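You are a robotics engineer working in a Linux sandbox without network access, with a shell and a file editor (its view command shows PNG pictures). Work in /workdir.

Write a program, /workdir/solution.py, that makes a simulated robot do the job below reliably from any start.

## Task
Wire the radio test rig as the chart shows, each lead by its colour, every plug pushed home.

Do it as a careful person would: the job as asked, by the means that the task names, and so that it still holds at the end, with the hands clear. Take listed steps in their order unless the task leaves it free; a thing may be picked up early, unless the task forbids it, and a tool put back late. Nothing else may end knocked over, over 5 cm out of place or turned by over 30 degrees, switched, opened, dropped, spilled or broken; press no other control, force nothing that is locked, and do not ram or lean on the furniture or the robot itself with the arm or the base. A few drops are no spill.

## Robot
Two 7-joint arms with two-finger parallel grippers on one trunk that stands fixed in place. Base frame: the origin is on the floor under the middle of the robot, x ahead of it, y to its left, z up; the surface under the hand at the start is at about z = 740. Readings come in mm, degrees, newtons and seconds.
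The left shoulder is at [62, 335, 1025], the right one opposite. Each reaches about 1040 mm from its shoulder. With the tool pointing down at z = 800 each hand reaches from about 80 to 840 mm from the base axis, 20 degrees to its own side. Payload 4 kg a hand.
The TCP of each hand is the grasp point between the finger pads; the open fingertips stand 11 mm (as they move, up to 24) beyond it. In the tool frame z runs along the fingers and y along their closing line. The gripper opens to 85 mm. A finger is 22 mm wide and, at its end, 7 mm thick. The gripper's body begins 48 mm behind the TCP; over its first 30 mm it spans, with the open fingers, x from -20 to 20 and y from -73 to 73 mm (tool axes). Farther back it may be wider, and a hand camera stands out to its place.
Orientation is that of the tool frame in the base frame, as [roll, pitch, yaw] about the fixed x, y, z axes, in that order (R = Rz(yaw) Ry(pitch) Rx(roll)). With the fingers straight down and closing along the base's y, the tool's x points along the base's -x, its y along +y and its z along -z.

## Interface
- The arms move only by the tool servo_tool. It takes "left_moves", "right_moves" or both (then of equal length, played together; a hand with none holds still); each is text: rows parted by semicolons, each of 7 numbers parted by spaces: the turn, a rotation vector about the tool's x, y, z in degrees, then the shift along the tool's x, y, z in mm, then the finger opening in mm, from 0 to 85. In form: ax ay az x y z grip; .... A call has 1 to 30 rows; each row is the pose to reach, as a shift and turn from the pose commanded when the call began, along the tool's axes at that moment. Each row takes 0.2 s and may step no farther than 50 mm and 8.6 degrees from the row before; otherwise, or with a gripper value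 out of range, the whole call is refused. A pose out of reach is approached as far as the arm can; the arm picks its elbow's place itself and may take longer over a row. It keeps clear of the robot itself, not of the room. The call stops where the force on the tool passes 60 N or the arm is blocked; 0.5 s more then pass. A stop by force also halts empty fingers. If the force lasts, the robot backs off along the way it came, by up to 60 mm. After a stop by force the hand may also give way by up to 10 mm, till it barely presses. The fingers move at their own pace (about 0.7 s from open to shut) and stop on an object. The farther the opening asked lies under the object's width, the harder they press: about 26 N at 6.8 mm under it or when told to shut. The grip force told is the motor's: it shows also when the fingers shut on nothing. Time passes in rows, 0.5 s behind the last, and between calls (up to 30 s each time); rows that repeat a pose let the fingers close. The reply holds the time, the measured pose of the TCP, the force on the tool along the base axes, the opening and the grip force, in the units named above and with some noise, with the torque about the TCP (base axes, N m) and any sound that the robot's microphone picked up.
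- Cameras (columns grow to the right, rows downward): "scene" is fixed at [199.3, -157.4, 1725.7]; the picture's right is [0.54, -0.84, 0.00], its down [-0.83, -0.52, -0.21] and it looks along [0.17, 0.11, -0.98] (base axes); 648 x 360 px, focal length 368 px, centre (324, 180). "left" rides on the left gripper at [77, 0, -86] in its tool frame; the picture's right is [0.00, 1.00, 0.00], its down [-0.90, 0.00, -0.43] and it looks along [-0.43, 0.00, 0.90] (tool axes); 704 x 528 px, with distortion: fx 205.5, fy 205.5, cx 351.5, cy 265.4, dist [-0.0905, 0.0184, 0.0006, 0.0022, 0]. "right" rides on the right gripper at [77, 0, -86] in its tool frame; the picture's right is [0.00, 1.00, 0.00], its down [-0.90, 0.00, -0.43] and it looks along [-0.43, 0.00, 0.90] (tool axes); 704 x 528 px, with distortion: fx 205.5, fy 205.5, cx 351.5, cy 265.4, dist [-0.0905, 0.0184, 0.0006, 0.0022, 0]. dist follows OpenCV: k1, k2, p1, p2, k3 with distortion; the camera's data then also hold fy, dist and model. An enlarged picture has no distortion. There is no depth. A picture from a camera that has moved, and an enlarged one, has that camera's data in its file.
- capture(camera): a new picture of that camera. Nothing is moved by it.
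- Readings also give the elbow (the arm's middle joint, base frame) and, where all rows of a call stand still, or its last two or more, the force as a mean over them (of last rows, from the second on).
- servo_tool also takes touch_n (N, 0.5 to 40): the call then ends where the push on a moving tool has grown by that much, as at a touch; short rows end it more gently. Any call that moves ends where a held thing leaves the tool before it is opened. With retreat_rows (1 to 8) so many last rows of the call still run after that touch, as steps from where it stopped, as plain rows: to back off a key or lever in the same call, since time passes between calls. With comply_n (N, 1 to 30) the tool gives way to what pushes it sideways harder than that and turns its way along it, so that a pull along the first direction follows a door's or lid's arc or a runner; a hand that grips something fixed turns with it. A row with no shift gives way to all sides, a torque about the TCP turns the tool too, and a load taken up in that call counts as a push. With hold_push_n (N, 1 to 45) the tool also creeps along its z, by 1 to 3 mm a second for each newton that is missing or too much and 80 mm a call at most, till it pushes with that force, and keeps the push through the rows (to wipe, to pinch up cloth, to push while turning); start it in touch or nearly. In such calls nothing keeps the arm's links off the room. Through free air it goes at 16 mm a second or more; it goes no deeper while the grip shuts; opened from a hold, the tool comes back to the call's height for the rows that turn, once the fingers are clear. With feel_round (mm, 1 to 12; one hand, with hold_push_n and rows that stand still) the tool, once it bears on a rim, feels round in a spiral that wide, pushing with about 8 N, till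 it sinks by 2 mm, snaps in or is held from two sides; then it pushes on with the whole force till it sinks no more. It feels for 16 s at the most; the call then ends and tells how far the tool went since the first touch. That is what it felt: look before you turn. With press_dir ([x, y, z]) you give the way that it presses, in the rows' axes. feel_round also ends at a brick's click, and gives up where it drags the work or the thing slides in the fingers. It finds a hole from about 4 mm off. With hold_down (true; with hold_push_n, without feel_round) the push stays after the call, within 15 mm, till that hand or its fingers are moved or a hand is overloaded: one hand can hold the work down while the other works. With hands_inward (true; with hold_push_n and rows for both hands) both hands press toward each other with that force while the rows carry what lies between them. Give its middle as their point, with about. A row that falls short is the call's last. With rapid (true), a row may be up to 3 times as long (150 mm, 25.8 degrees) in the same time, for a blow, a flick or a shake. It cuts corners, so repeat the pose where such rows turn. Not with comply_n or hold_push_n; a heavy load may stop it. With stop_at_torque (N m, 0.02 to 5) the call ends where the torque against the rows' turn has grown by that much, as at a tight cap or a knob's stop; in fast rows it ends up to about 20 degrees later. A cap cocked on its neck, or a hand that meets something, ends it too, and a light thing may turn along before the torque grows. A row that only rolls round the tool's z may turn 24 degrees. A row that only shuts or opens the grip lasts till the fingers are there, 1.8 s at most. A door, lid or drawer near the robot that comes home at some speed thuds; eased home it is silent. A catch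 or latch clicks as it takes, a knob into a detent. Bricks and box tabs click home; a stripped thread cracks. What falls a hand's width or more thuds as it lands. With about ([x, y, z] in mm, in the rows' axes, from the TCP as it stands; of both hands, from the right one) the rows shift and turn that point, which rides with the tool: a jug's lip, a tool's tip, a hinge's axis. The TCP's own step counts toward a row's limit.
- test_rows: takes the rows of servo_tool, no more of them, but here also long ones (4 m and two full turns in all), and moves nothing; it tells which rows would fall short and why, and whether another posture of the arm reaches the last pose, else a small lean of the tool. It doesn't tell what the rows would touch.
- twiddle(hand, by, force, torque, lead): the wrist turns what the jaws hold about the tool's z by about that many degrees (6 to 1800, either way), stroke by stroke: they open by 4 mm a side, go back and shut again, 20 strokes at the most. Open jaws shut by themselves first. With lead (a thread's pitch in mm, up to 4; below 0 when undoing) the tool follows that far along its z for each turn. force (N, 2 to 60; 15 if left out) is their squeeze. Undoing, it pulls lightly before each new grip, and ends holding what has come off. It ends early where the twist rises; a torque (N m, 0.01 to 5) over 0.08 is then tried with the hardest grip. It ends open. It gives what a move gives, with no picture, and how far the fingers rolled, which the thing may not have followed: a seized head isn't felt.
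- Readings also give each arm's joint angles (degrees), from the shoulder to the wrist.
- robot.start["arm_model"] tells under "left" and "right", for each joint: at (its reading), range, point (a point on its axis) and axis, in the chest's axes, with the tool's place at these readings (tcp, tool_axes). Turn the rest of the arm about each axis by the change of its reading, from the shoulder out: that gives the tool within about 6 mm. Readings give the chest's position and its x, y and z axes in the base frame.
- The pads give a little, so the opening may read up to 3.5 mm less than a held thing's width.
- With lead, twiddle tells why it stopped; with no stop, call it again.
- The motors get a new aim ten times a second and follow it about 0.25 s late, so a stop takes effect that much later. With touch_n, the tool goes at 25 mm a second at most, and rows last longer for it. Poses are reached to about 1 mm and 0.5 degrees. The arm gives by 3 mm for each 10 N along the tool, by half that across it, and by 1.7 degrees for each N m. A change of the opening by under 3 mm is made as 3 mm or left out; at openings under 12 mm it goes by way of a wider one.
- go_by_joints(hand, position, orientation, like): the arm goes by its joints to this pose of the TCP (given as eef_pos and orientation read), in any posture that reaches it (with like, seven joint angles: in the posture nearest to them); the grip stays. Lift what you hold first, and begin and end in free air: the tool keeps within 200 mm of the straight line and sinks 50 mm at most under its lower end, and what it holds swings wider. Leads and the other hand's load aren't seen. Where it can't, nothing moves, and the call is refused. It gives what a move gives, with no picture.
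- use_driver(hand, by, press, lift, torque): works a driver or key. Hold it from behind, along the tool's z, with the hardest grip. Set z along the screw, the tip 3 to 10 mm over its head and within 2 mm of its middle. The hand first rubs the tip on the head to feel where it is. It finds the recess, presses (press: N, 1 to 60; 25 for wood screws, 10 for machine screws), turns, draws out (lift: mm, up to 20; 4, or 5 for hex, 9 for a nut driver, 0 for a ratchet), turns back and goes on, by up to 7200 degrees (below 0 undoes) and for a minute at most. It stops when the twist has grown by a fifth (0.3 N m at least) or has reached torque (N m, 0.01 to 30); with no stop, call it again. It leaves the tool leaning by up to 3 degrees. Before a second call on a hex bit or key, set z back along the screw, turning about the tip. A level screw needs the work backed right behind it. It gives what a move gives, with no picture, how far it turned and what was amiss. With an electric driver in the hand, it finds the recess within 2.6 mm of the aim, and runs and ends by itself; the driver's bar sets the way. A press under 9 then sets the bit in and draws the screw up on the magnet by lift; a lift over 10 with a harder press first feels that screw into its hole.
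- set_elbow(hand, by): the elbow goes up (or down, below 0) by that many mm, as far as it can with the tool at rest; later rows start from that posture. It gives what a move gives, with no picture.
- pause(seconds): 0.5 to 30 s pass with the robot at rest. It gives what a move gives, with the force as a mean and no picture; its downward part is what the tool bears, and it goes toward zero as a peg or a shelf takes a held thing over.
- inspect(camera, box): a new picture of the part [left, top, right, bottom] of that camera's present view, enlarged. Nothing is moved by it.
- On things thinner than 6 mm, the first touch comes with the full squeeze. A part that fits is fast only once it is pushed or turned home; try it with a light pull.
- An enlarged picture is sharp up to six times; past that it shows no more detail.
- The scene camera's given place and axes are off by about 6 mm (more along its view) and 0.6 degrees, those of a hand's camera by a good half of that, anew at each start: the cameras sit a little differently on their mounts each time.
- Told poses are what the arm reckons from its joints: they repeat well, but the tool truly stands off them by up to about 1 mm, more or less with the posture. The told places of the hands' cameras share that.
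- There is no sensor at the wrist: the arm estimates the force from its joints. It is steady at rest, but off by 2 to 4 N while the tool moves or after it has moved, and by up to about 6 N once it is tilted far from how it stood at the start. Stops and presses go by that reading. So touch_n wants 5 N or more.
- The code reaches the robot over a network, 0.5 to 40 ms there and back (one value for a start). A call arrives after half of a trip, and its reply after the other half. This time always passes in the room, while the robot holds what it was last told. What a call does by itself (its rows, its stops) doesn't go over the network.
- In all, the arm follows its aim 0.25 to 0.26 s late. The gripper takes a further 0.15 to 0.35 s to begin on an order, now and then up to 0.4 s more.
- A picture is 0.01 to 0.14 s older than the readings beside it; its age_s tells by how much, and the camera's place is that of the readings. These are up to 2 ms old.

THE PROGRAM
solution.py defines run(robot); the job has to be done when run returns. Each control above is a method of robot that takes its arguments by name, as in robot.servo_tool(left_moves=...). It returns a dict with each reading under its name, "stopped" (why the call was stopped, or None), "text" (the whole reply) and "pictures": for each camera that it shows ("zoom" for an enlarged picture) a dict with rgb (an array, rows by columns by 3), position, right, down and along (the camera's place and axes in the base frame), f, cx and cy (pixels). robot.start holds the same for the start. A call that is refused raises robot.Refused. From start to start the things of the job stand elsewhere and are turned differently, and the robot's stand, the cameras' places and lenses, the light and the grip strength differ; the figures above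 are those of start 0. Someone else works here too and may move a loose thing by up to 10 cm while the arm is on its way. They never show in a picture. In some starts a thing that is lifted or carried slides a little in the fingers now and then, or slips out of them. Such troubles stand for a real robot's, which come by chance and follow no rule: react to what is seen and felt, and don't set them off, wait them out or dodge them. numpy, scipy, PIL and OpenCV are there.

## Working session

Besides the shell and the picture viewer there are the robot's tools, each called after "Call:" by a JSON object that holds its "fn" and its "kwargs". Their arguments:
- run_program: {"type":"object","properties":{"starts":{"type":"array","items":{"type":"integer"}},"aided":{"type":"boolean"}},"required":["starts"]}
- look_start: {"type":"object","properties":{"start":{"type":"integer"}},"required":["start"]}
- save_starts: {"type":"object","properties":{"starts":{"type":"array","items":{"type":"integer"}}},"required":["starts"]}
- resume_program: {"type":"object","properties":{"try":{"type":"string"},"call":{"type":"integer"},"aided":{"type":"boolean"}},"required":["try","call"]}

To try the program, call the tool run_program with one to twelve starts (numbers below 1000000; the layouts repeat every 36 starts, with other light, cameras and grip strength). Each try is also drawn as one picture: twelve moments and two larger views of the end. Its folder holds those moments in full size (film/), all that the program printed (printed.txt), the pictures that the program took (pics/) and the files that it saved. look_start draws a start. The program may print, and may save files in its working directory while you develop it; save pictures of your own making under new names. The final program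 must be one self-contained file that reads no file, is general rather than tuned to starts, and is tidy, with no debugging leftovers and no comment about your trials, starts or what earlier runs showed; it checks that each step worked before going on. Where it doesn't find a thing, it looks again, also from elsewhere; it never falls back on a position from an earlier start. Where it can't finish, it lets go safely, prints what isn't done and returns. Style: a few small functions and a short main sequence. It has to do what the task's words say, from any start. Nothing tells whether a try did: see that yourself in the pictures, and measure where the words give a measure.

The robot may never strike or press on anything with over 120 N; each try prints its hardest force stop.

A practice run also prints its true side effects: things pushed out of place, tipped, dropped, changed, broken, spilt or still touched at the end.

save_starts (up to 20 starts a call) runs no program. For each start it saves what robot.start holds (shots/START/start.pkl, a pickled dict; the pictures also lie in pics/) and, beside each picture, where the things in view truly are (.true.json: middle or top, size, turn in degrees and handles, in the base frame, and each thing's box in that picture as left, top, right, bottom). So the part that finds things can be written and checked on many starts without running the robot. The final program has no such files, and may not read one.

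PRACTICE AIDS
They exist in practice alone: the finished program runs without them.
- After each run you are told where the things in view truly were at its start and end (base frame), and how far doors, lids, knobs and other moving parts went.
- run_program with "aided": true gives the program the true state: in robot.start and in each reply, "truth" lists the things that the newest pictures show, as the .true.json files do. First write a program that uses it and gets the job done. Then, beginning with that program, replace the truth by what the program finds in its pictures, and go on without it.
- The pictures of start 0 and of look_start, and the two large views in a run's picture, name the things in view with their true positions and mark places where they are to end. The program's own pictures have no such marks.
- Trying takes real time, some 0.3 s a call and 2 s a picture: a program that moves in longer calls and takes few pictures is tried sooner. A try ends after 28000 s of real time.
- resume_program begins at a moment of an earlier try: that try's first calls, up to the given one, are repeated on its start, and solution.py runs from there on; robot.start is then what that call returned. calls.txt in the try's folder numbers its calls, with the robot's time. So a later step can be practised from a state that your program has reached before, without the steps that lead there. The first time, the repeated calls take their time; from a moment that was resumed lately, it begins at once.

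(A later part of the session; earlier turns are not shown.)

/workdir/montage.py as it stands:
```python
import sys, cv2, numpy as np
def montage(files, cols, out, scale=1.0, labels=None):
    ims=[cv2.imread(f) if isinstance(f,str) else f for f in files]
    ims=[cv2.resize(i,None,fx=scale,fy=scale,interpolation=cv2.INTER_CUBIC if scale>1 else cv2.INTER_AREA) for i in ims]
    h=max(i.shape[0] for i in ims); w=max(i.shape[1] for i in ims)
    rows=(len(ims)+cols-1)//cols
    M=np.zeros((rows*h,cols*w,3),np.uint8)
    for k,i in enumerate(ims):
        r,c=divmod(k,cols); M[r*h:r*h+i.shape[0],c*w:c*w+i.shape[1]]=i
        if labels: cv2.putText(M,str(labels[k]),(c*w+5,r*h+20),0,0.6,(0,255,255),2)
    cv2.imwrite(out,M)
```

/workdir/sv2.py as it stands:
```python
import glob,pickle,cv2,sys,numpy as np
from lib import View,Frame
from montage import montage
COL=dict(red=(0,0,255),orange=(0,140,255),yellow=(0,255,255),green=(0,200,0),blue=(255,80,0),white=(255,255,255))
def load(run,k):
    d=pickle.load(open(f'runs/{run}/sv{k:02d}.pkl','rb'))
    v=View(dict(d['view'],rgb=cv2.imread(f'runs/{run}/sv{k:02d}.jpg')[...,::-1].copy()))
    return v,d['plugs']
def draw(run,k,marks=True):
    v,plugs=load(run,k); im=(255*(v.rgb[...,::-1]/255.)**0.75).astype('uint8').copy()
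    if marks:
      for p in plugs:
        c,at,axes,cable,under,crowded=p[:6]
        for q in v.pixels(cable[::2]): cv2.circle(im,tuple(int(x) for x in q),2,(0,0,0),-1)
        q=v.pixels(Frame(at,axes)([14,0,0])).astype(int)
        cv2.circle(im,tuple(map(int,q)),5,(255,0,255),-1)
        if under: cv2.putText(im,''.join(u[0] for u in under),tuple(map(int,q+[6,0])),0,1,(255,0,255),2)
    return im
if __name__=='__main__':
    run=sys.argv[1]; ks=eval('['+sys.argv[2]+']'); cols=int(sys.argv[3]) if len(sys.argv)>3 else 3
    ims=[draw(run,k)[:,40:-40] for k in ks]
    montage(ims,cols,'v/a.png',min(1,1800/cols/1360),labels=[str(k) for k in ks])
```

```bash
cd /workdir && cat src/d_work.py
```

```text
# ---------------------------------------------------------------- surveying the bench

CHART = {"1": "yellow", "2": "blue", "3": "white", "4": "green", "5": "red", "6": "orange",
         "ELEVATOR": "yellow", "AILERON": "blue", "THROTTLE": "white", "RUDDER": "green", "BATTERY": "red", "GEAR": "orange"}
BENCH_DEPTH = 270.0         # from the sockets to the bench's front edge
LOOP_DEPTH = 175.0          # how far from the sockets a plugged lead reaches
Plug = namedtuple("Plug", "colour frame cable under")


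def mosaic(tiles, rig):
    """Enlarged views from one place, joined into one picture of the bench that looks straight down."""
    corner, down, right = rig([30, 360, -SOCKET_HEIGHT]), -rig.axes[:, 0], -rig.axes[:, 1]
    rgb = np.max([tile.flatten(corner, down / 2, right / 2, (680, 1440)) for tile in tiles], axis=0)
    f, cx, cy = 2 * (tiles[0].camera.at - corner) @ np.c_[UP, right, down]
    return View(dict(rgb=rgb, f=f, cx=cx, cy=cy, position=tiles[0].camera.at, right=right, down=down, along=-UP))


def middle_of(frame):
    return frame([-PLUG_LENGTH / 2, 0, 0])


class Bench:
    """What one look from above shows: the sockets that are still open and the loose plugs for them."""

    def __init__(self, view, rig, plugged):
        self.view, self.rig, self.masks = view, rig, colour_masks(view)
        self.todo = [name for name in CHART if name not in plugged or not self.occupied(name)]
        beside_rig = np.arange(len(view.rgb))[:, None] > view.pixels(rig([-10, 0, -SOCKET_HEIGHT]))[1]
        self.masks = {name: mask * beside_rig for name, mask in self.masks.items()}
        self.things = sum(self.masks.values()).clip(0, 1)
        self.plugs = []
        for colour, wanted in Counter(CHART[name] for name in self.todo).items():
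            self.find_plugs(colour, wanted)
        logsurvey(view, self.plugs)

    def occupied(self, name):
        changes = lattice([-1, 0, 1], [-2, 0, 2], [0], [0], [0], [0])
        return likeness(self.view, self.masks, CHART[name], socket_at(self.rig, name), changes).max() > 0.35

    def find_plugs(self, colour, wanted):
        for score, frame in spot_plugs(self.view, self.masks, colour):
            known = self.lead(colour)
            if score < 0.6 or len(known) == wanted:
                break
            if any(np.linalg.norm(middle_of(frame) - middle_of(other.frame)) < 9 for other in known):
                continue
            frame, fit = fit_plug([self.view], frame, [3, 3, 0, 0, 0, 10])
            cable = trace_cable(self.view, self.masks, colour, frame)
            shown = {other: self.view.sample(self.masks[other], cable[None, :16]).mean() for other in COLOURS}
            cable = cable[np.cumprod(self.rig.local(cable)[:, 0] > -BENCH_DEPTH) > 0]
            if fit > 0.35 and shown[colour] >= max(0.4, *shown.values()) and len(cable) > 1:
                self.plugs.append(Plug(colour, frame, cable, lying_over(self.view, self.masks, colour, frame, cable)))
            log('  seen', colour, score, fit, shown[colour], self.rig.local(frame.at)[:2].round(0), round(frame.yaw), set(self.plugs[-1].under) if self.plugs and self.plugs[-1].frame is frame else 'no')

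    def lead(self, colour):
        return [plug for plug in self.plugs if plug.colour == colour]

    def anchors(self, colour):
        """The sockets in which this lead already sits."""
        return [socket_at(self.rig, name) for name in CHART if CHART[name] == colour and name not in self.todo]

    def buried(self, plug):
        """How far from the sockets the last cable lies on this plug's lead, as far as plugged leads reach; else 0."""
        depths = [-x for points in plug.under.values() for x in self.rig.local(points)[:, 0]]
        return max([depth for depth in depths if depth < LOOP_DEPTH], default=0)

    def clutter(self, frame, along, across):
        """The share of the bench that isn't bare at these places along and across the frame."""
        return self.view.sample(self.things, frame(lattice(along, across, [0]))[None]).mean()


def survey(hand, plugged):
    """Look the bench over, and again from other places while plugs are missing."""
    poses = [hand.rig @ Frame([x, y * hand.sign, 240], upright())
             for x, y in ((-130, 0), (-160, 110), (-160, -90), (-130, 200), (-190, 50), (-190, 200))]
    benches = []
    for pose in [pose for pose in poses if hand.reaches(pose)][:3]:
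        hand.move(pose, grip=85, step=45, rest=2)
        tiles = [hand.look(hand.rig @ offset(x, y, -SOCKET_HEIGHT), [90, 190, 0]) for x in (-55, -225) for y in (-175, 175)]
        benches.append(Bench(mosaic(tiles, hand.rig), hand.rig, plugged))
        if len(benches[-1].plugs) == len(benches[-1].todo):
            break
    return min(benches, key=lambda bench: len(bench.todo) - len(bench.plugs))


# ---------------------------------------------------------------- choosing what to do next

def span_of(colour):
    """The middle between this lead's two sockets, and half their distance."""
    low, high = sorted(SOCKETS[name] for name in CHART if CHART[name] == colour)
    return (low + high) / 2, (high - low) / 2


def loop_of(colour, rig):
    """The corners of the ground that this lead will cover once it is plugged in."""
    middle, half = span_of(colour)
    corners = [(20, half + 15), (-55, half + 15), (half / 2 - 190, 35)]
    return rig([(x, middle + side * y, 0) for x, y in corners for side in (-1, 1)])


def within(points, frame):
    """Whether a plug lies on the ground that these points span."""
    hull = cv2.convexHull(np.float32(points[:, :2]))
    return any(cv2.pointPolygonTest(hull, tuple(frame([x, 0, 0])[:2]), False) > 0 for x in (8, -28))


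def harm(bench, first, second):
    """What it costs to plug in the first lead while the second is still loose."""
    loop = loop_of(first, bench.rig)
    path = np.concatenate([loop] + [plug.cable for plug in bench.lead(first)])
    pinned = any(second in plug.under for plug in bench.lead(first))
    buried = sum(within(loop, plug.frame) for plug in bench.lead(second))
    swept = sum(within(path, plug.frame) for plug in bench.lead(second))
    return 20 * pinned + 2 * buried + swept


def next_lead(bench):
    """A lead that is begun, or else the first one in the least harmful order."""
    colours = sorted({plug.colour for plug in bench.plugs})
    costs = {pair: harm(bench, *pair) for pair in permutations(colours, 2)}
    order = min(permutations(colours), key=lambda order: sum(costs[pair] for pair in combinations(order, 2)))
    log('  order', order, sum(costs[pair] for pair in combinations(order, 2)))
    return sorted(order, key=lambda colour: not bench.anchors(colour))


def crowded(bench, plug):
    """Whether another plug, or the raised end of a seated lead, is where the fingers must go."""
    others = [(other.frame, 28) for other in bench.plugs if other is not plug]
    others += [(socket_at(bench.rig, name), 55) for name in CHART if name not in bench.todo]
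    shapes = [frame(lattice(range(-length, 9, 3), [-6, 0, 6], [0])) for frame, length in others]
    return any((np.abs(plug.frame.local(shape) + [14, 0, 0])[:, :2] < [13, 17]).all(1).any() for shape in shapes)


def tries(tried, plug):
    """How often the plug has been tackled where it lies now."""
    return sum(other.colour == plug.colour and np.linalg.norm(other.frame.at - plug.frame.at) < 8 for other in tried)


def next_job(bench, colour, tried):
    """Which plug of this lead goes to which socket: by a short way that leads away from the other plug."""
    def cost(plug, name):
        socket = socket_at(bench.rig, name).at
        across = any((socket[1] - mate.frame.at[1]) * np.sign(plug.frame.at[1] - mate.frame.at[1]) < 25
                     for mate in bench.lead(colour) if mate is not plug)
        return np.linalg.norm(plug.frame.at - socket) + 90 * across + 150 * crowded(bench, plug) + 60 * tries(tried, plug)
    return min(((plug, name) for plug in bench.lead(colour) for name in bench.todo if CHART[name] == colour), key=lambda job: cost(*job))


def free_place(bench, plug):
    """A bare place for the plug that lies behind whatever buries it, best straight back along its cable."""
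    heading = turn(plug.frame.yaw - np.clip(plug.frame.yaw - bench.rig.yaw, -60, 60))
    nearest = max(45, bench.buried(plug) + 20)

    def cost(frame):
        x, y, _ = bench.rig.local(frame.at)
        shift = np.linalg.norm(frame.at - plug.frame.at)
        aside = np.linalg.norm(plug.cable - frame([-30, 0, 0]), axis=1).min()
        taut = any(np.linalg.norm(frame.at - anchor.at) > 220 for anchor in bench.anchors(plug.colour))
        barred = shift < 30 or not nearest < -x < BENCH_DEPTH - 55 or abs(y) > 300
        return 2000 * barred + 1000 * taut + shift + 2 * aside + 700 * bench.clutter(frame, range(-32, 14, 2), np.r_[-22:-4, 5:23])
    return min((Frame(plug.frame.at + shift, heading) for shift in lattice(range(-200, 81, 10), range(-80, 81, 10), [0])), key=cost)


# ---------------------------------------------------------------- handling plugs

HOVER = 50.0                # how far above the bench a plug is carried
STANDOFF = 20.0             # how far before its socket a plug is lined up
OPENING = 17.0


def pinch(frame, lean, clearance):
    """The tool's pose with the fingertips at the frame's origin, but no lower than this above the bench."""
    axes = frame.axes @ upright(0, lean)
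    lowest = frame.at[2] - 11 * abs(axes[2, 0])
    return Frame(frame.at - FINGERTIP * axes[:, 2] + max(0.0, BENCH_Z + clearance - lowest) * UP, axes)


def grasp(plug, lean):
    return pinch(plug @ offset(-14 + 0.45 * min(lean, 0), 0, -1), lean, 1.5)


def let_go(hand):
    hand.move(grip=OPENING)
    hand.rise(100)


def stroke(bench, plug, goal):
    """Where to take the plug's cable, behind whatever buries it, and where to pull it for the plug to near the goal."""
    cable, change = plug.cable, goal @ plug.frame.inverse()
    best = np.clip(-plug.frame.local(goal.at)[0] / 5, 6, 20)
    strokes = []
    for k in range(3, min(len(cable) - 2, 30)):
        start = Frame(cable[k] - 5 * UP, turn(np.degrees(np.arctan2(*(cable[k - 2] - cable[k + 2])[1::-1]))))
        start = start @ Frame([0, 0, 0], turn(180 * (start.axes[0, 0] + (change @ start).axes[0, 0] < 0)))
        cost = (bench.clutter(start, range(-12, 13), np.r_[-16:-3, 4:17]) + abs(k - best) / 200
                + (-bench.rig.local(start.at)[0] < bench.buried(plug) + 10))
        for share in (1, 0.8, 0.6, 0.4, 0.2):
            end = start.toward(change @ start, share)
            slack = [CABLE_LENGTH - 5 * k - np.linalg.norm(end.at - anchor([-30, 0, 0])) for anchor in bench.anchors(plug.colour)]
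            if bench.rig.local(end.at)[0] > -BENCH_DEPTH - 15 and min(slack, default=50) > 40:
                strokes.append((cost + (1 - share) / 10, start, end))
                break
    if not strokes:
        raise Trouble(f"the {plug.colour} cable can't be pulled")
    return min(strokes, key=lambda entry: entry[0])[1:]


def drag(hands, bench, plug):
    """Pull a plug by its own cable toward a place where it lies free."""
    goal = free_place(bench, plug)
    spots = stroke(bench, plug, goal)

    def route(_, lean):
        start, end = pinch(spots[0], lean, -0.3), pinch(spots[1], lean - 15 * np.sign(spots[1].axes[0, 0]), 5)
        return [start.moved(HOVER * UP), start, end, end.moved(HOVER * UP)]
    hand, lean = choose_hand(hands, (0, -10, 10, -20), route)
    above, start, end, _ = route(hand, lean)
    log('DRAG', plug.colour, hand.side, round(bench.buried(plug)), lean, bench.rig.local(plug.frame.at)[:2].round(0), bench.rig.local(goal.at)[:2].round(0), bench.rig.local([f.at for f in spots])[:, 0].round(0), hand.text.split('\n')[0])
    hand.go(above, start.moved(12 * UP), grip=13, rest=1)
    hand.move(start, step=3, touch_n=8)
    hand.move(grip=0, rest=1)
    log('  shut', hand.width, hand.pose.at - start.at)
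    if hand.width > CABLE + 1:
        raise Trouble("the fingers did not close on the cable alone")
    hand.go(hand.pose.moved(6 * UP), end, step=5, touch_n=8)
    let_go(hand)


def look_closely(hand, plug, lean):
    """The plug's exact pose, from two sides, for it may lie raised or tilted."""
    above = grasp(plug.frame, lean).moved(HOVER * UP)
    sides = [above.moved(plug.frame.axes @ [0, y, 20]) for y in (-80, 80)]
    views = []
    for pose in min(sides, key=lambda side: abs(side.at[1] - hand.rig.at[1]) + 1000 * (not hand.reaches(side))), above:
        hand.go(pose, grip=OPENING, rest=2)
        views.append(hand.look(plug.frame @ offset(-11, 0, 5), [32, 32, 12]))
    changes = scatter(6000, [14, 12, 13, 0, 0, 15]) + [0, 0, 10, 0, 0, 0]
    scores = np.mean([likeness(view, colour_masks(view), plug.colour, plug.frame, changes) for view in views], axis=0)
    rough = shifted(plug.frame, np.median(changes[np.argsort(-scores)[:8]], axis=0))
    frame, fit = fit_plug(views, rough, [3, 2, 4, 20, 15, 8])
    flat, flat_fit = fit_plug(views, plug.frame, [4, 4, 0, 0, 0, 8])
    log('  close', scores.max(), 'free', fit, fr(plug.frame.inverse() @ frame), 'flat', flat_fit, fr(plug.frame.inverse() @ flat))
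    logviews('close', views, plug=plug.frame, frame=frame)
    if flat_fit > fit - 0.02:
        frame, fit = flat, flat_fit
    if fit < 0.3 or scores.max() < 0.45:
        raise Trouble(f"the {plug.colour} plug is no longer where it lay")
    return Frame(frame.at, turn(frame.yaw, -np.degrees(np.arcsin(frame.axes[2, 0]))))


def see_held(hand, held):
    """Where the plug now sits in the fingers, and the view that showed it."""
    if hand.width < PLUG_WIDTH - 2:
        raise Trouble("the plug has slipped out")
    view = hand.look(hand.pose @ held, [25, 25, 5])
    tool = view.told @ hand.mount.inverse()
    frame, fit = fit_plug([view], tool @ held, [6, 2, 0, 0, 15, 0])
    log('  held', fit, fr((tool @ held).inverse() @ frame), 'w', hand.width)
    if fit < 0.33:
        raise Trouble("the plug has slipped")
    return tool.inverse() @ frame, view


def tip_over(hand, plug, way):
    """Roll the held plug, which stands on its narrow side, and let it topple."""
    lifted = plug.moved(14 * UP)
    hand.go(hand.pose.moved(14 * UP), lifted @ Frame([0, 0, 0], turn(roll=50 * way)) @ plug.inverse() @ hand.pose, touch_n=10)
    hand.move(grip=OPENING, rest=1)


def pick(hand, frame, lean):
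    """Take the plug, draw its nose from under whatever lies on it, and lift it. Gives its pose in the tool's frame."""
    pose = grasp(frame, lean)
    hand.go(pose.moved(16 * UP), rest=1)
    if not hand.move(pose, step=5, touch_n=8):
        raise Trouble("the fingers met something beside the plug")
    hand.move(grip=0, rest=1)
    log('  grip', hand.width, hand.force, hand.pose.at - pose.at)
    if abs(hand.width - PLUG_HEIGHT) < 1:
        tip_over(hand, frame, np.random.choice([-1, 1]))
        raise Trouble("the plug lay on its side")
    if abs(hand.width - PLUG_WIDTH) > 1.5:
        raise Trouble("the fingers did not close on the plug alone")
    held = see_held(hand, pose.inverse() @ frame)[0]
    back = pose.moved(-14 * frame.axes[:, 0] + UP)
    hand.go(back, back.moved((BENCH_Z + HOVER - frame.at[2]) * UP), step=15)
    return held


def way_over(start, end, anchors):
    """Poses that arch over the lead's other plug, so that the slack sweeps nothing along."""
    poses = []
    for anchor in anchors:
        for share in (0.2, 0.4, 0.6, 0.8, 1.0):
            pose = start.toward(end, share)
            room = np.sqrt(max(200 ** 2 - np.sum((pose.at - anchor([-20, 0, 0]))[:2] ** 2), 0)) - 25
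            poses.append(pose.moved(np.clip(room, 0, abs(end.at[1] - start.at[1]) * 0.7) * UP))
    return poses + [end]


def push_home(hand, held, socket):
    """Push the held plug into the socket, feeling round for it if need be. Tells whether it snapped in."""
    for feel in (False, True):
        held, view = see_held(hand, held)
        spot, score = spot_socket(view, socket, 3)
        home = socket @ offset(y=socket.local(spot)[1] * (score > 0.6)) @ held.inverse()
        log('  socket', score, socket.local(spot), hand.force)
        along = socket.axes[:, 0]
        hand.go(home.moved(-10 * along), step=5, rest=1)
        if feel:
            hand.move(rest=1, hold_push_n=20, feel_round=3, press_dir=held.axes[:, 0].tolist())
        else:
            hand.move(home.moved(9 * along), home, step=2.5, touch_n=22)
        log('  push', feel, "snap" in hand.text, socket.local((hand.pose @ held).at), hand.force)
        if "snap" in hand.text:
            return True
        hand.go(home.moved(-STANDOFF * along), step=5, rest=2)
    return False


def plug_in(hands, bench, plug, name):
    def route(hand, lean):
        take, put = grasp(plug.frame, lean), grasp(socket_at(hand.rig, name) @ offset(10), lean)
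        return [take.moved(HOVER * UP), take, take.moved(HOVER * UP), put.moved(30 * UP), put]
    hand, lean = choose_hand(hands, (8, 14, 2, 20, -4, 26, -10), route)
    log('PLAN', plug.colour, name, hand.side, lean, hand.text.split('\n')[0])
    held = pick(hand, look_closely(hand, plug, lean), lean)
    socket = socket_at(hand.rig, name)
    ready = socket @ offset(-STANDOFF) @ held.inverse()
    mates = bench.anchors(plug.colour) + [mate.frame for mate in bench.lead(plug.colour) if mate is not plug]
    arch = way_over(hand.pose, ready.moved(25 * UP), [] if bench.buried(plug) else mates[:1])
    hand.go(*filter(hand.reaches, arch[:-1]), arch[-1], step=25)
    log('  carried', hand.force, 'arch', round(max(p.at[2] for p in arch) - arch[-1].at[2]))
    hand.go(ready, step=10, rest=2)
    if not push_home(hand, held, socket):
        raise Trouble("the plug did not go home")
    let_go(hand)


def lay_down(hand):
    """Let go of whatever the hand holds, close over the bench and clear of the rig."""
    if hand.grip == 0 and hand.width > 1:
        tip = hand.rig.local(hand.pose([0, 0, FINGERTIP]))
        if tip[2] > 12 - SOCKET_HEIGHT:
            back = hand.pose.moved(hand.rig.axes @ [min(0, -95 - tip[0]), 0, 0])
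            hand.move(back, back.moved((8 - SOCKET_HEIGHT - tip[2]) * UP), step=5, touch_n=8)
    let_go(hand)


def standing_proud(hands):
    """Look closely at every socket; gives the plugs that aren't home, with their sockets."""
    proud = []
    for group in GROUPS:
        def route(hand, lean):
            return [hand.eyeing(group_at(hand.rig, group)([-12, 0, 0]), upright(hand.rig.yaw, lean), 200)]
        hand, lean = choose_hand(hands, (0, 10, -10, 20), route)
        hand.go(*route(hand, lean), grip=85, rest=2)
        view = hand.look(group_at(hand.rig, group) @ offset(-15), [25, 85, 5])
        for name in group:
            socket = socket_at(hand.rig, name)
            frame, fit = fit_plug([view], socket @ offset(-3), [5, 2, 0, 0, 0, 0])
            log('  final', name, fit, socket.local(frame.at))
            if fit < 0.35 or socket.local(frame.at)[0] < -1.8:
                proud.append((Plug(CHART[name], frame, None, {}), name))
    return proud


def to_be_freed(bench, plug, tried):
    """The plug of this lead that has to be pulled free before this one is taken, if any."""
    for other in sorted(bench.lead(plug.colour), key=lambda other: -other.frame.at[0]):
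        if bench.buried(other) and tries(tried, other) < 2:
            return other
    if tries(tried, plug) % 3 != 2 if crowded(bench, plug) else tries(tried, plug) % 2:
        return plug


def wire_up(hands):
    """Plug in lead after lead until all are seen to be home. Gives the sockets where that isn't so."""
    plugged, tried, todo = set(), [], list(CHART)
    for _ in range(ROUNDS):
        try:
            bench = survey(hands[0], plugged)
            jobs = [next_job(bench, colour, tried) for colour in next_lead(bench)] if bench.todo else standing_proud(hands)
            todo = bench.todo or [name for _, name in jobs]
            jobs = [job for job in jobs if tries(tried, job[0]) < (6 if bench.todo else 2)]
            if not jobs:
                break
            plug, name = min(jobs, key=lambda job: tries(tried, job[0]) // 3)
            stuck = bench.todo and to_be_freed(bench, plug, tried)
            tried.append(stuck or plug)
            if stuck:
                drag(hands, bench, stuck)
            else:
                plug_in(hands, bench, plug, name)
                plugged.add(name)
        except (Trouble, hands[0].robot.Refused) as trouble:
            log('TROUBLE', trouble)
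            lay_down(hands[0])
    return todo


def run(robot):
    hands = [Hand(robot, "left"), Hand(robot, "right")]
    try:
        for hand in hands:
            hand.flip_wrist()
        rig = find_rig(hands)
        for hand in hands[::-1]:
            hand.rig = rig = calibrate(take_over(hands, hand), rig)
        todo = wire_up(hands)
        print("Not plugged in: " + ", ".join(todo) if todo else "All twelve plugs are home.")
        hands[0].park()
    except (Trouble, robot.Refused) as trouble:
        print("The wiring is not finished:", trouble)
```

```bash
cd /workdir && diff src_v3/d_work.py src/d_work.py | head -220; cat t_cover.py t_plan.py lg.sh mm.py
```

```text
5c5,6
< BENCH_DEPTH = 265.0         # from the sockets to the bench's front edge
---
> BENCH_DEPTH = 270.0         # from the sockets to the bench's front edge
> LOOP_DEPTH = 175.0          # how far from the sockets a plugged lead reaches
51,52c52,53
<                 self.plugs.append(Plug(colour, frame, cable, lying_over(self.view, self.masks, colour, cable)))
<             log('  seen', colour, score, fit, shown[colour], self.rig.local(frame.at)[:2].round(0), round(frame.yaw), self.plugs[-1].under if self.plugs and self.plugs[-1].frame is frame else 'no')
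---
>                 self.plugs.append(Plug(colour, frame, cable, lying_over(self.view, self.masks, colour, frame, cable)))
>             log('  seen', colour, score, fit, shown[colour], self.rig.local(frame.at)[:2].round(0), round(frame.yaw), set(self.plugs[-1].under) if self.plugs and self.plugs[-1].frame is frame else 'no')
60a62,66
>     def buried(self, plug):
>         """How far from the sockets the last cable lies on this plug's lead, as far as plugged leads reach; else 0."""
>         depths = [-x for points in plug.under.values() for x in self.rig.local(points)[:, 0]]
>         return max([depth for depth in depths if depth < LOOP_DEPTH], default=0)
> 
101,105d106
< def strain(first, second):
<     """How hard two leads would pull at each other if they became linked; below 2 it does no harm."""
<     return ((span_of(first)[0] - span_of(second)[0]) / 140) ** 2
< 
< 
113c114
<     return 3 * pinned + buried * (0.5 + strain(first, second)) + swept
---
>     return 20 * pinned + 2 * buried + swept
148,150c149,152
< def free_place(bench, plug, toward, avoid=None):
<     """A bare place for the plug, not far from where it lies and from the given point."""
<     heading = turn(plug.frame.yaw - np.clip(plug.frame.yaw - bench.rig.yaw, -60, 60) * (avoid is None))
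---
> def free_place(bench, plug):
>     """A bare place for the plug that lies behind whatever buries it, best straight back along its cable."""
>     heading = turn(plug.frame.yaw - np.clip(plug.frame.yaw - bench.rig.yaw, -60, 60))
>     nearest = max(45, bench.buried(plug) + 20)
155,159c157,161
<         taut = any(np.linalg.norm(frame.at - anchor.at) > 190 for anchor in bench.anchors(plug.colour))
<         barred = shift < 30 or not -185 < x < -45 or abs(y) > 290 or taut or avoid is not None and within(avoid, frame @ offset(10))
<         return (1000 * barred + shift + np.linalg.norm(frame.at - toward)
<                 + 700 * bench.clutter(frame, range(-32, 14, 2), range(-22, 23, 2)))
<     return min((Frame(plug.frame.at + shift, heading) for shift in lattice(range(-150, 151, 10), range(-100, 101, 10), [0])), key=cost)
---
>         aside = np.linalg.norm(plug.cable - frame([-30, 0, 0]), axis=1).min()
>         taut = any(np.linalg.norm(frame.at - anchor.at) > 220 for anchor in bench.anchors(plug.colour))
>         barred = shift < 30 or not nearest < -x < BENCH_DEPTH - 55 or abs(y) > 300
>         return 2000 * barred + 1000 * taut + shift + 2 * aside + 700 * bench.clutter(frame, range(-32, 14, 2), np.r_[-22:-4, 5:23])
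>     return min((Frame(plug.frame.at + shift, heading) for shift in lattice(range(-200, 81, 10), range(-80, 81, 10), [0])), key=cost)
177c179
<     return pinch(plug @ offset(-14, 0, -1), lean, 1.5)
---
>     return pinch(plug @ offset(-14 + 0.45 * min(lean, 0), 0, -1), lean, 1.5)
185,186c187,188
< def drag(hands, bench, plug, goal):
<     """Move a plug to the goal by its own cable."""
---
> def stroke(bench, plug, goal):
>     """Where to take the plug's cable, behind whatever buries it, and where to pull it for the plug to near the goal."""
188,194c190,211
<     best = np.clip(-plug.frame.local(goal.at)[0] / 5, 6, 18)
<     spots = {k: Frame(cable[k] - 5 * UP, turn(np.degrees(np.arctan2(*(cable[k - 2] - cable[k + 2])[1::-1]))))
<              for k in range(3, min(len(cable) - 2, 20))}
<     if not spots:
<         raise Trouble(f"the {plug.colour} cable is off the bench")
<     k = min(spots, key=lambda k: bench.clutter(spots[k], range(-12, 13), np.r_[-16:-3, 4:17]) + abs(k - best) / 200)
<     backward = spots[k].axes[0, 0] + (change @ spots[k]).axes[0, 0] < 0
---
>     best = np.clip(-plug.frame.local(goal.at)[0] / 5, 6, 20)
>     strokes = []
>     for k in range(3, min(len(cable) - 2, 30)):
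>         start = Frame(cable[k] - 5 * UP, turn(np.degrees(np.arctan2(*(cable[k - 2] - cable[k + 2])[1::-1]))))
>         start = start @ Frame([0, 0, 0], turn(180 * (start.axes[0, 0] + (change @ start).axes[0, 0] < 0)))
>         cost = (bench.clutter(start, range(-12, 13), np.r_[-16:-3, 4:17]) + abs(k - best) / 200
>                 + (-bench.rig.local(start.at)[0] < bench.buried(plug) + 10))
>         for share in (1, 0.8, 0.6, 0.4, 0.2):
>             end = start.toward(change @ start, share)
>             slack = [CABLE_LENGTH - 5 * k - np.linalg.norm(end.at - anchor([-30, 0, 0])) for anchor in bench.anchors(plug.colour)]
>             if bench.rig.local(end.at)[0] > -BENCH_DEPTH - 15 and min(slack, default=50) > 40:
>                 strokes.append((cost + (1 - share) / 10, start, end))
>                 break
>     if not strokes:
>         raise Trouble(f"the {plug.colour} cable can't be pulled")
>     return min(strokes, key=lambda entry: entry[0])[1:]
> 
> 
> def drag(hands, bench, plug):
>     """Pull a plug by its own cable toward a place where it lies free."""
>     goal = free_place(bench, plug)
>     spots = stroke(bench, plug, goal)
197,199c214,216
<         start = pinch(spots[k] @ Frame([0, 0, 0], turn(180 * backward)), lean, -0.3)
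<         return [start.moved(HOVER * UP), start, change @ start, (change @ start).moved(HOVER * UP)]
<     hand, lean = choose_hand(hands, (0, 10, -10, -20), route)
---
>         start, end = pinch(spots[0], lean, -0.3), pinch(spots[1], lean - 15 * np.sign(spots[1].axes[0, 0]), 5)
>         return [start.moved(HOVER * UP), start, end, end.moved(HOVER * UP)]
>     hand, lean = choose_hand(hands, (0, -10, 10, -20), route)
201c218
<     log('DRAG', plug.colour, hand.side, k, lean, bench.rig.local(plug.frame.at)[:2].round(0), bench.rig.local(goal.at)[:2].round(0), hand.text.split('\n')[0])
---
>     log('DRAG', plug.colour, hand.side, round(bench.buried(plug)), lean, bench.rig.local(plug.frame.at)[:2].round(0), bench.rig.local(goal.at)[:2].round(0), bench.rig.local([f.at for f in spots])[:, 0].round(0), hand.text.split('\n')[0])
206c223
<     if not 0.5 < hand.width < CABLE + 1:
---
>     if hand.width > CABLE + 1:
208c225
<     hand.go(start.moved(15 * UP), end.moved(15 * UP), end.moved(4 * UP), step=5, touch_n=8)
---
>     hand.go(hand.pose.moved(6 * UP), end, step=5, touch_n=8)
246a264,270
> def tip_over(hand, plug, way):
>     """Roll the held plug, which stands on its narrow side, and let it topple."""
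>     lifted = plug.moved(14 * UP)
>     hand.go(hand.pose.moved(14 * UP), lifted @ Frame([0, 0, 0], turn(roll=50 * way)) @ plug.inverse() @ hand.pose, touch_n=10)
>     hand.move(grip=OPENING, rest=1)
> 
> 
254a279,281
>     if abs(hand.width - PLUG_HEIGHT) < 1:
>         tip_over(hand, frame, np.random.choice([-1, 1]))
>         raise Trouble("the plug lay on its side")
264c291
<     """Poses that arch over a lead's seated plug, so that the slack sweeps nothing along."""
---
>     """Poses that arch over the lead's other plug, so that the slack sweeps nothing along."""
268,271c295,297
<             at = start.at + share * (end.at - start.at)
<             room = np.sqrt(max(200 ** 2 - np.sum((at - anchor([-20, 0, 0]))[:2] ** 2), 0)) - 25
<             lift = np.clip(room, 0, abs(end.at[1] - start.at[1]) / 2)
<             poses.append(Frame(at + lift * UP, Rotation.from_matrix([start.axes, end.axes]).mean([1 - share, share]).as_matrix()))
---
>             pose = start.toward(end, share)
>             room = np.sqrt(max(200 ** 2 - np.sum((pose.at - anchor([-20, 0, 0]))[:2] ** 2), 0)) - 25
>             poses.append(pose.moved(np.clip(room, 0, abs(end.at[1] - start.at[1]) * 0.7) * UP))
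299c325
<     hand, lean = choose_hand(hands, (8, 14, 2, 20, -4, 26), route)
---
>     hand, lean = choose_hand(hands, (8, 14, 2, 20, -4, 26, -10), route)
304c330,331
<     arch = way_over(hand.pose, ready.moved(25 * UP), [] if plug.under else bench.anchors(plug.colour))
---
>     mates = bench.anchors(plug.colour) + [mate.frame for mate in bench.lead(plug.colour) if mate is not plug]
>     arch = way_over(hand.pose, ready.moved(25 * UP), [] if bench.buried(plug) else mates[:1])
337c364
<                 proud.append((Plug(CHART[name], frame, None, set(COLOURS)), name))
---
>                 proud.append((Plug(CHART[name], frame, None, {}), name))
341,348c368,372
< def clear_the_way(bench, plug, name, tried):
<     """The plug that should be dragged before this one is taken, and its goal; None if the way is clear."""
<     loop = loop_of(plug.colour, bench.rig)
<     for other in bench.plugs:
<         free = not bench.anchors(other.colour) and not any(mate.under for mate in bench.lead(other.colour))
<         fresh = sum(earlier.colour == other.colour for earlier in tried) < 3
<         if free and fresh and strain(plug.colour, other.colour) > 2 and within(loop, other.frame):
<             return other, free_place(bench, other, other.frame([-100, 0, 0]), loop)
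---
> def to_be_freed(bench, plug, tried):
>     """The plug of this lead that has to be pulled free before this one is taken, if any."""
>     for other in sorted(bench.lead(plug.colour), key=lambda other: -other.frame.at[0]):
>         if bench.buried(other) and tries(tried, other) < 2:
>             return other
350c374
<         return plug, free_place(bench, plug, socket_at(bench.rig, name)([-100, 0, 0]))
---
>         return plug
356c380
<     for _ in range(40):
---
>     for _ in range(ROUNDS):
365,368c389,392
<             aside = bench.todo and clear_the_way(bench, plug, name, tried)
<             tried.append(aside[0] if aside else plug)
<             if aside:
<                 drag(hands, bench, *aside)
---
>             stuck = bench.todo and to_be_freed(bench, plug, tried)
>             tried.append(stuck or plug)
>             if stuck:
>                 drag(hands, bench, stuck)
import glob,pickle,re,sys,numpy as np,cv2
from multiprocessing import Pool
from lib import *
def close(f):
    d=pickle.load(open(f,'rb'))
    return [View(dict(v,rgb=cv2.imdecode(v['rgb'],1))) for v in d['views']],Frame(*d['plug']),Frame(*d['frame'])
def one(run):
    rows=[]
    txt=open(run+'/log.txt').read()
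    blocks=re.split(r'^survey (\d+)$',txt,flags=re.M)
    for k,blk in zip(blocks[1::2],blocks[2::2]):
        m=re.search(r'PLAN (\w+) (\w+)',blk)
        fs=glob.glob(f'{run}/close{int(k):02d}_*.pkl')
        if not m or not fs: continue
        views,_,fr_=close(fs[0])
        a=[];b=[]
        for v in views:
            masks=colour_masks(v)
            other=sum(masks[c] for c in COLOURS if c!=m[1]).clip(0,1)*(1-masks[m[1]])
            a.append(v.sample(other,fr_(lattice(np.arange(-21,-1,.5),np.arange(-4.5,5,.5),[4.5]))[None]).mean())
            b.append(v.sample(masks[m[1]],fr_(lattice(np.arange(-24,8,.5),np.r_[-15:-11:.5,11.5:15.5:.5],[0]))[None]).mean())
        t=re.search(r'TROUBLE the (.{22})',blk)
        rows.append((np.round(a,2),np.round(b,2),run[5:].replace('start',''),k,m[1][0],m[2][:3],t[1] if t else '', 'POP'*('pop' in blk),fs[0]))
    return rows
if __name__=='__main__':
    rows=sum(Pool(4).map(one,sorted(glob.glob('runs/01[789]_start*'))),[])
    pickle.dump(rows,open('cover.pkl','wb'))
    for r in sorted(rows,key=lambda r:-r[0].mean()):
        if r[0].max()>0.03 or r[1].min()>0.04 or r[7]: print(*r[:-1])
    print(len(rows))
import glob,pickle,re,sys,numpy as np,lib,time
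from lib import *
from sv2 import load
lib.log=lambda *a:None; lib.logsurvey=lambda *a:None
def rig_of(run):
    m=re.findall(r'calibrated \w+ \[.*?\] \[(.*?)\] (\S+)',open(f'runs/{run}/log.txt').read())[-1]
    return Frame(np.array(m[0].split(),float),turn(float(m[1])))
def bench_of(run,k):
    v,_=load(run,k); return Bench(v,rig_of(run),set(CHART))
if __name__=='__main__':
  for run,k in [('018_start3016',1),('018_start4010',1),('018_start4010',9),('018_start7006',1),('018_start7006',14),('018_start8015',1),('018_start8015',18),('018_start12028',1),('018_start12028',4),('017_start35',25),('017_start35',14),('017_start21',7)]:
    t=time.time(); b=bench_of(run,k); order=next_lead(b)
    print(run,k,order,[(p.colour[0],''.join(u[0] for u in p.under),round(b.buried(p))) for p in b.plugs if p.under])
    plug,name=next_job(b,order[0],[]); st=to_be_freed(b,plug,[])
    if st:
        g=free_place(b,st); s,e=stroke(b,st,g)
        print('   drag',st.colour,*[b.rig.local(f.at)[:2].round() for f in (st.frame,g,s,e)],round(s.yaw),round(e.yaw),round(time.time()-t,1))
grep -E "^(survey|DRAG|PLAN|TROUBLE|   mv|NOTE|  push True|  push False False)" runs/$1/log.txt | sed -E 's/time_s: [0-9.]+//; s/  +/ /g; s/\(right hand\)|\(left hand\)//; s/the force on the tool changed by as much as/touch/; s/(left|right) hand out of reach, approached as far as the arm can/OOR/; s/PLAN ([a-z])[a-z]+ ([A-Z0-9]{1,3})[A-Z]* ([lr])[a-z]+ /\1>\2 \3/; s/survey /#/; s/ \[[-0-9. ]+\]$//; s/TROUBLE the (fingers |plug )?/!!/; s/mv (l|r)[a-z]+ [0-9.]+ \[[-0-9. ]+\]/mv/; s/DRAG ([a-z])[a-z]+ ([lr])[a-z]+ ([0-9]+) [-0-9]+/DRAG \1\3/; s/\. / /g; s/\.\]/]/g' | cut -c1-${2:-110} | tr '\n' ' ' | sed 's/  */ /g'; echo
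import sys
from sv2 import draw
from montage import montage
items=[a.split(':') for a in sys.argv[2:]]
ims=[];labs=[]
for s,ks in items:
    for k in ks.split(','):
        ims.append(draw(f'{sys.argv[1]}_start{s}',int(k))[:,40:-40]); labs.append(f'{s} #{k}')
montage(ims,3,'v/a.png',600/1360,labels=labs)
```

```bash
cd /workdir && ls runs | grep 019 | tr '\n' ' '; for s in $(ls runs | grep 019_); do echo -n "$s drags $(grep -c '^DRAG' runs/$s/log.txt) plans $(grep -c '^PLAN' runs/$s/log.txt) troubles $(grep -c '^TROUBLE' runs/$s/log.txt); "; done; python3 mm.py 019 3016:1 727:1 366:1 2540:1 1089:1 12028:1 4010:1 7006:1 8015:1
```

```text
018_start11019 019_start1089 019_start12028 019_start1455 019_start1816 019_start2179 019_start2540 019_start3016 019_start366 019_start4010 019_start7006 019_start727 019_start8015 019_start1089 drags 6 plans 13 troubles 3; 019_start12028 drags 4 plans 11 troubles 0; 019_start1455 drags 3 plans 12 troubles 0; 019_start1816 drags 4 plans 12 troubles 0; 019_start2179 drags 2 plans 12 troubles 0; 019_start2540 drags 5 plans 13 troubles 0; 019_start3016 drags 3 plans 14 troubles 1; 019_start366 drags 9 plans 13 troubles 1; 019_start4010 drags 4 plans 12 troubles 1; 019_start7006 drags 4 plans 12 troubles 0; 019_start727 drags 3 plans 13 troubles 1; 019_start8015 drags 6 plans 12 troubles 2; 
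```

View /workdir/v/a.png

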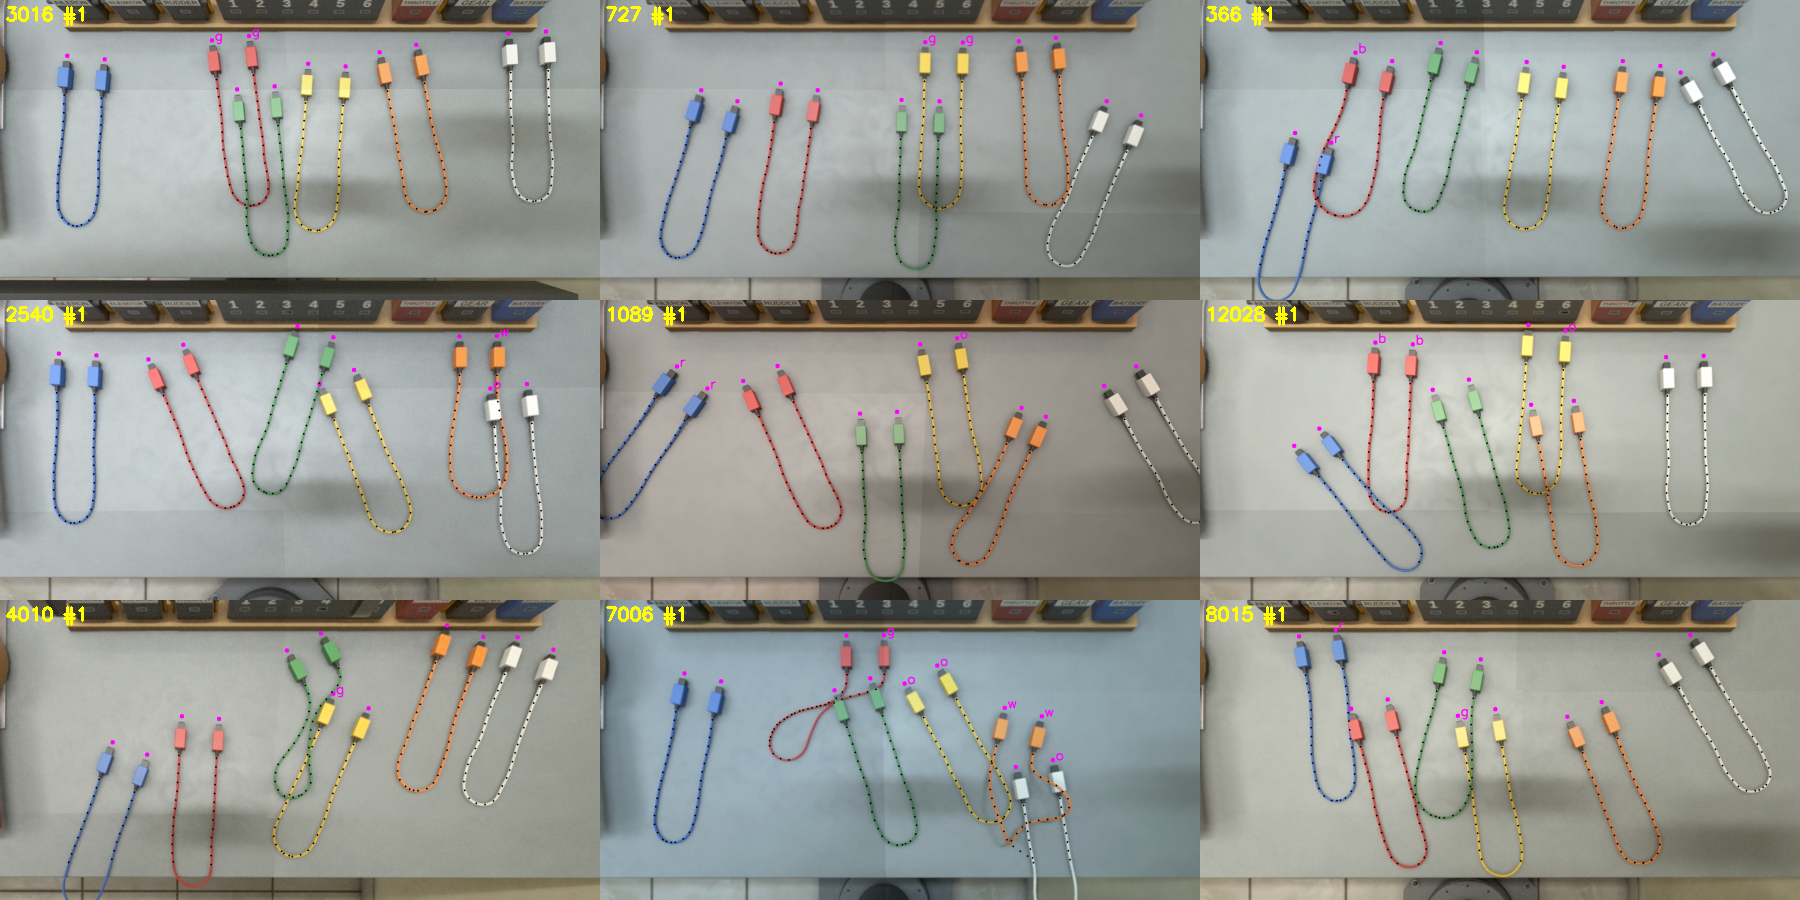

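```bash
cd /workdir && for s in $(ls runs | grep ^019_); do echo -n "$s: "; grep '  final' runs/$s/log.txt | sed -E 's/  final ([A-Z0-9]{1,3})[A-Z]* ([0-9.]+) \[ *([-0-9.]+) +([-0-9.]+) .*/\1 \3/' | tr '\n' ' '; echo; done; ls runs/019_start366 | head -30; sh lg.sh 019_start366; sh lg.sh 019_start1089
```

```text
019_start1089: AIL 0.49 ELE 0.56 RUD 0.53 1 0.44 2 0.41 3 0.61 4 0.47 5 0.5 6 0.52 THR 0.78 GEA 0.61 BAT 0.63 
019_start12028: 
019_start1455: AIL 1.02 ELE 1.19 RUD 1.02 1 0.2 2 0.27 3 0.31 4 0.19 5 0.43 6 0.33 THR 0.19 GEA 0.33 BAT 0.32 
019_start1816: AIL 0.26 ELE 0.37 RUD 0.39 1 0.43 2 0.49 3 0.68 4 -0.83 5 0.37 6 0.46 THR 0.6 GEA 0.51 BAT 0.4 
019_start2179: AIL 0.41 ELE 0.44 RUD 0.42 1 0.1 2 0.19 3 0.26 4 0.14 5 0.08 6 0.11 THR 0.17 GEA 0.05 BAT 0.05 
019_start2540: AIL 0.23 ELE 0.32 RUD 0.3 1 -0.13 2 0.06 3 -0.05 4 -0.67 5 -0.21 6 0.13 THR 0.39 GEA 0.59 BAT 0.59 
019_start3016: 
019_start366: AIL 0.46 ELE 0.34 RUD 0.29 1 -0.03 2 0.22 3 0.27 4 -1.65 5 0.12 6 0.14 THR 0.28 GEA 0.13 BAT 0.26 
019_start4010: AIL 0.77 ELE 0.74 RUD -0.07 1 0.44 2 0.49 3 0.47 4 -0.65 5 0.74 6 0.44 THR 0.62 GEA 0.46 BAT 0.45 
019_start7006: AIL 0.23 ELE 0.31 RUD 0.15 1 0.4 2 0.42 3 0.55 4 0.44 5 0.38 6 0.44 THR 1. GEA 0.9 BAT 0.75 
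019_start727: AIL 0.81 ELE 0.71 RUD 0.69 1 0.37 2 0.48 3 0.4 4 0.33 5 0.36 6 0.43 THR 0.44 GEA 0.32 BAT 0.46 
019_start8015: AIL 0.1 ELE 0.17 RUD -0.74 1 0.13 2 0.24 3 0.09 4 -0.64 5 0.18 6 0.25 THR 0.53 GEA 0.51 BAT 0.67 
calls.txt
close01_2.pkl
close02_3.pkl
close03_4.pkl
close08_5.pkl
close09_6.pkl
close11_7.pkl
close13_8.pkl
close15_9.pkl
close17_10.pkl
close22_11.pkl
close25_12.pkl
close26_13.pkl
close27_14.pkl
film
film.png
log.txt
pics
printed.txt
solution.py
sv01.jpg
sv01.pkl
sv02.jpg
sv02.pkl
sv03.jpg
sv03.pkl
sv04.jpg
sv04.pkl
sv05.jpg
sv05.pkl
#1 g>RUD l8 #2 g>4 l8 #3 y>1 r8 #4 DRAG y0 [-58 -31] [-58 29] [-106 -146] #5 DRAG y161 [-180 27] [-190 57] [-150 -215] mv short 3 F [-0 1 2] w 13.7 4 : touch [] mv short 33 F [1 2 0] w 0.0 12 : touch ['heard: pop'] !!right hand did not get to its place #6 DRAG g111 [-30 112] [-140 92] [-127 -216] #7 DRAG y0 [-203 -8] [-153 12] [-177 -192] #8 y>ELE r8 #9 g>RUD r8 #10 #11 o>GEA r8 #12 #13 o>6 r8 #14 #15 w>THR r8 #16 #17 w>3 r8 #18 #19 DRAG r165 [-46 164] [-186 174] [-209 -266] #20 DRAG r121 [-90 193] [-200 223] [-259 -280] #21 DRAG r134 [-106 198] [-176 218] [-245 -281] #22 r>5 r8 #23 DRAG r0 [-142 201] [-112 141] [-145 -160] #24 DRAG r148 [-114 148] [-174 88] [-166 -209] #25 r>BAT r8 #26 b>AIL r8 #27 b>2 r8 #28 
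#1 o>GEA r2 #2 o>6 r8 #3 r>5 r8 #4 r>BAT r8 #5 #6 #7 b>AIL r2 mv short 47 F [-1 1 1] w 12.0 ['OOR: row 1 (row 1: the arm would mee'] !!right hand did not get to its place #8 #9 #10 DRAG b175 [-59 258] [-199 298] [-194 -261] mv short 28 F [2 0 6] w 11.6 11 : the force on the tool passed its limit at 70 [] !!left hand did not get to its place #11 #12 DRAG b174 [-59 258] [-199 298] [-204 -271] mv short 25 F [-1 2 4] w 14.4 12 : the force on the tool passed its limit at 64 [] !!left hand did not get to its place #13 #14 DRAG b0 [-89 228] [-49 228] [-138 -109] #15 #16 b>AIL l8 #17 #18 b>2 l8 #19 #20 DRAG y59 [-29 -66] [-89 -36] [-186 -248] #21 y>1 l8 #22 DRAG y0 [-87 -20] [-57 20] [ -97 -105] #23 DRAG y0 [-52 6] [-62 -24] [ -90 -121] #24 y>ELE l8 #25 g>RUD l8 #26 g>4 l8 #27 w>THR r2 #28 w>3 r8 #29 
```

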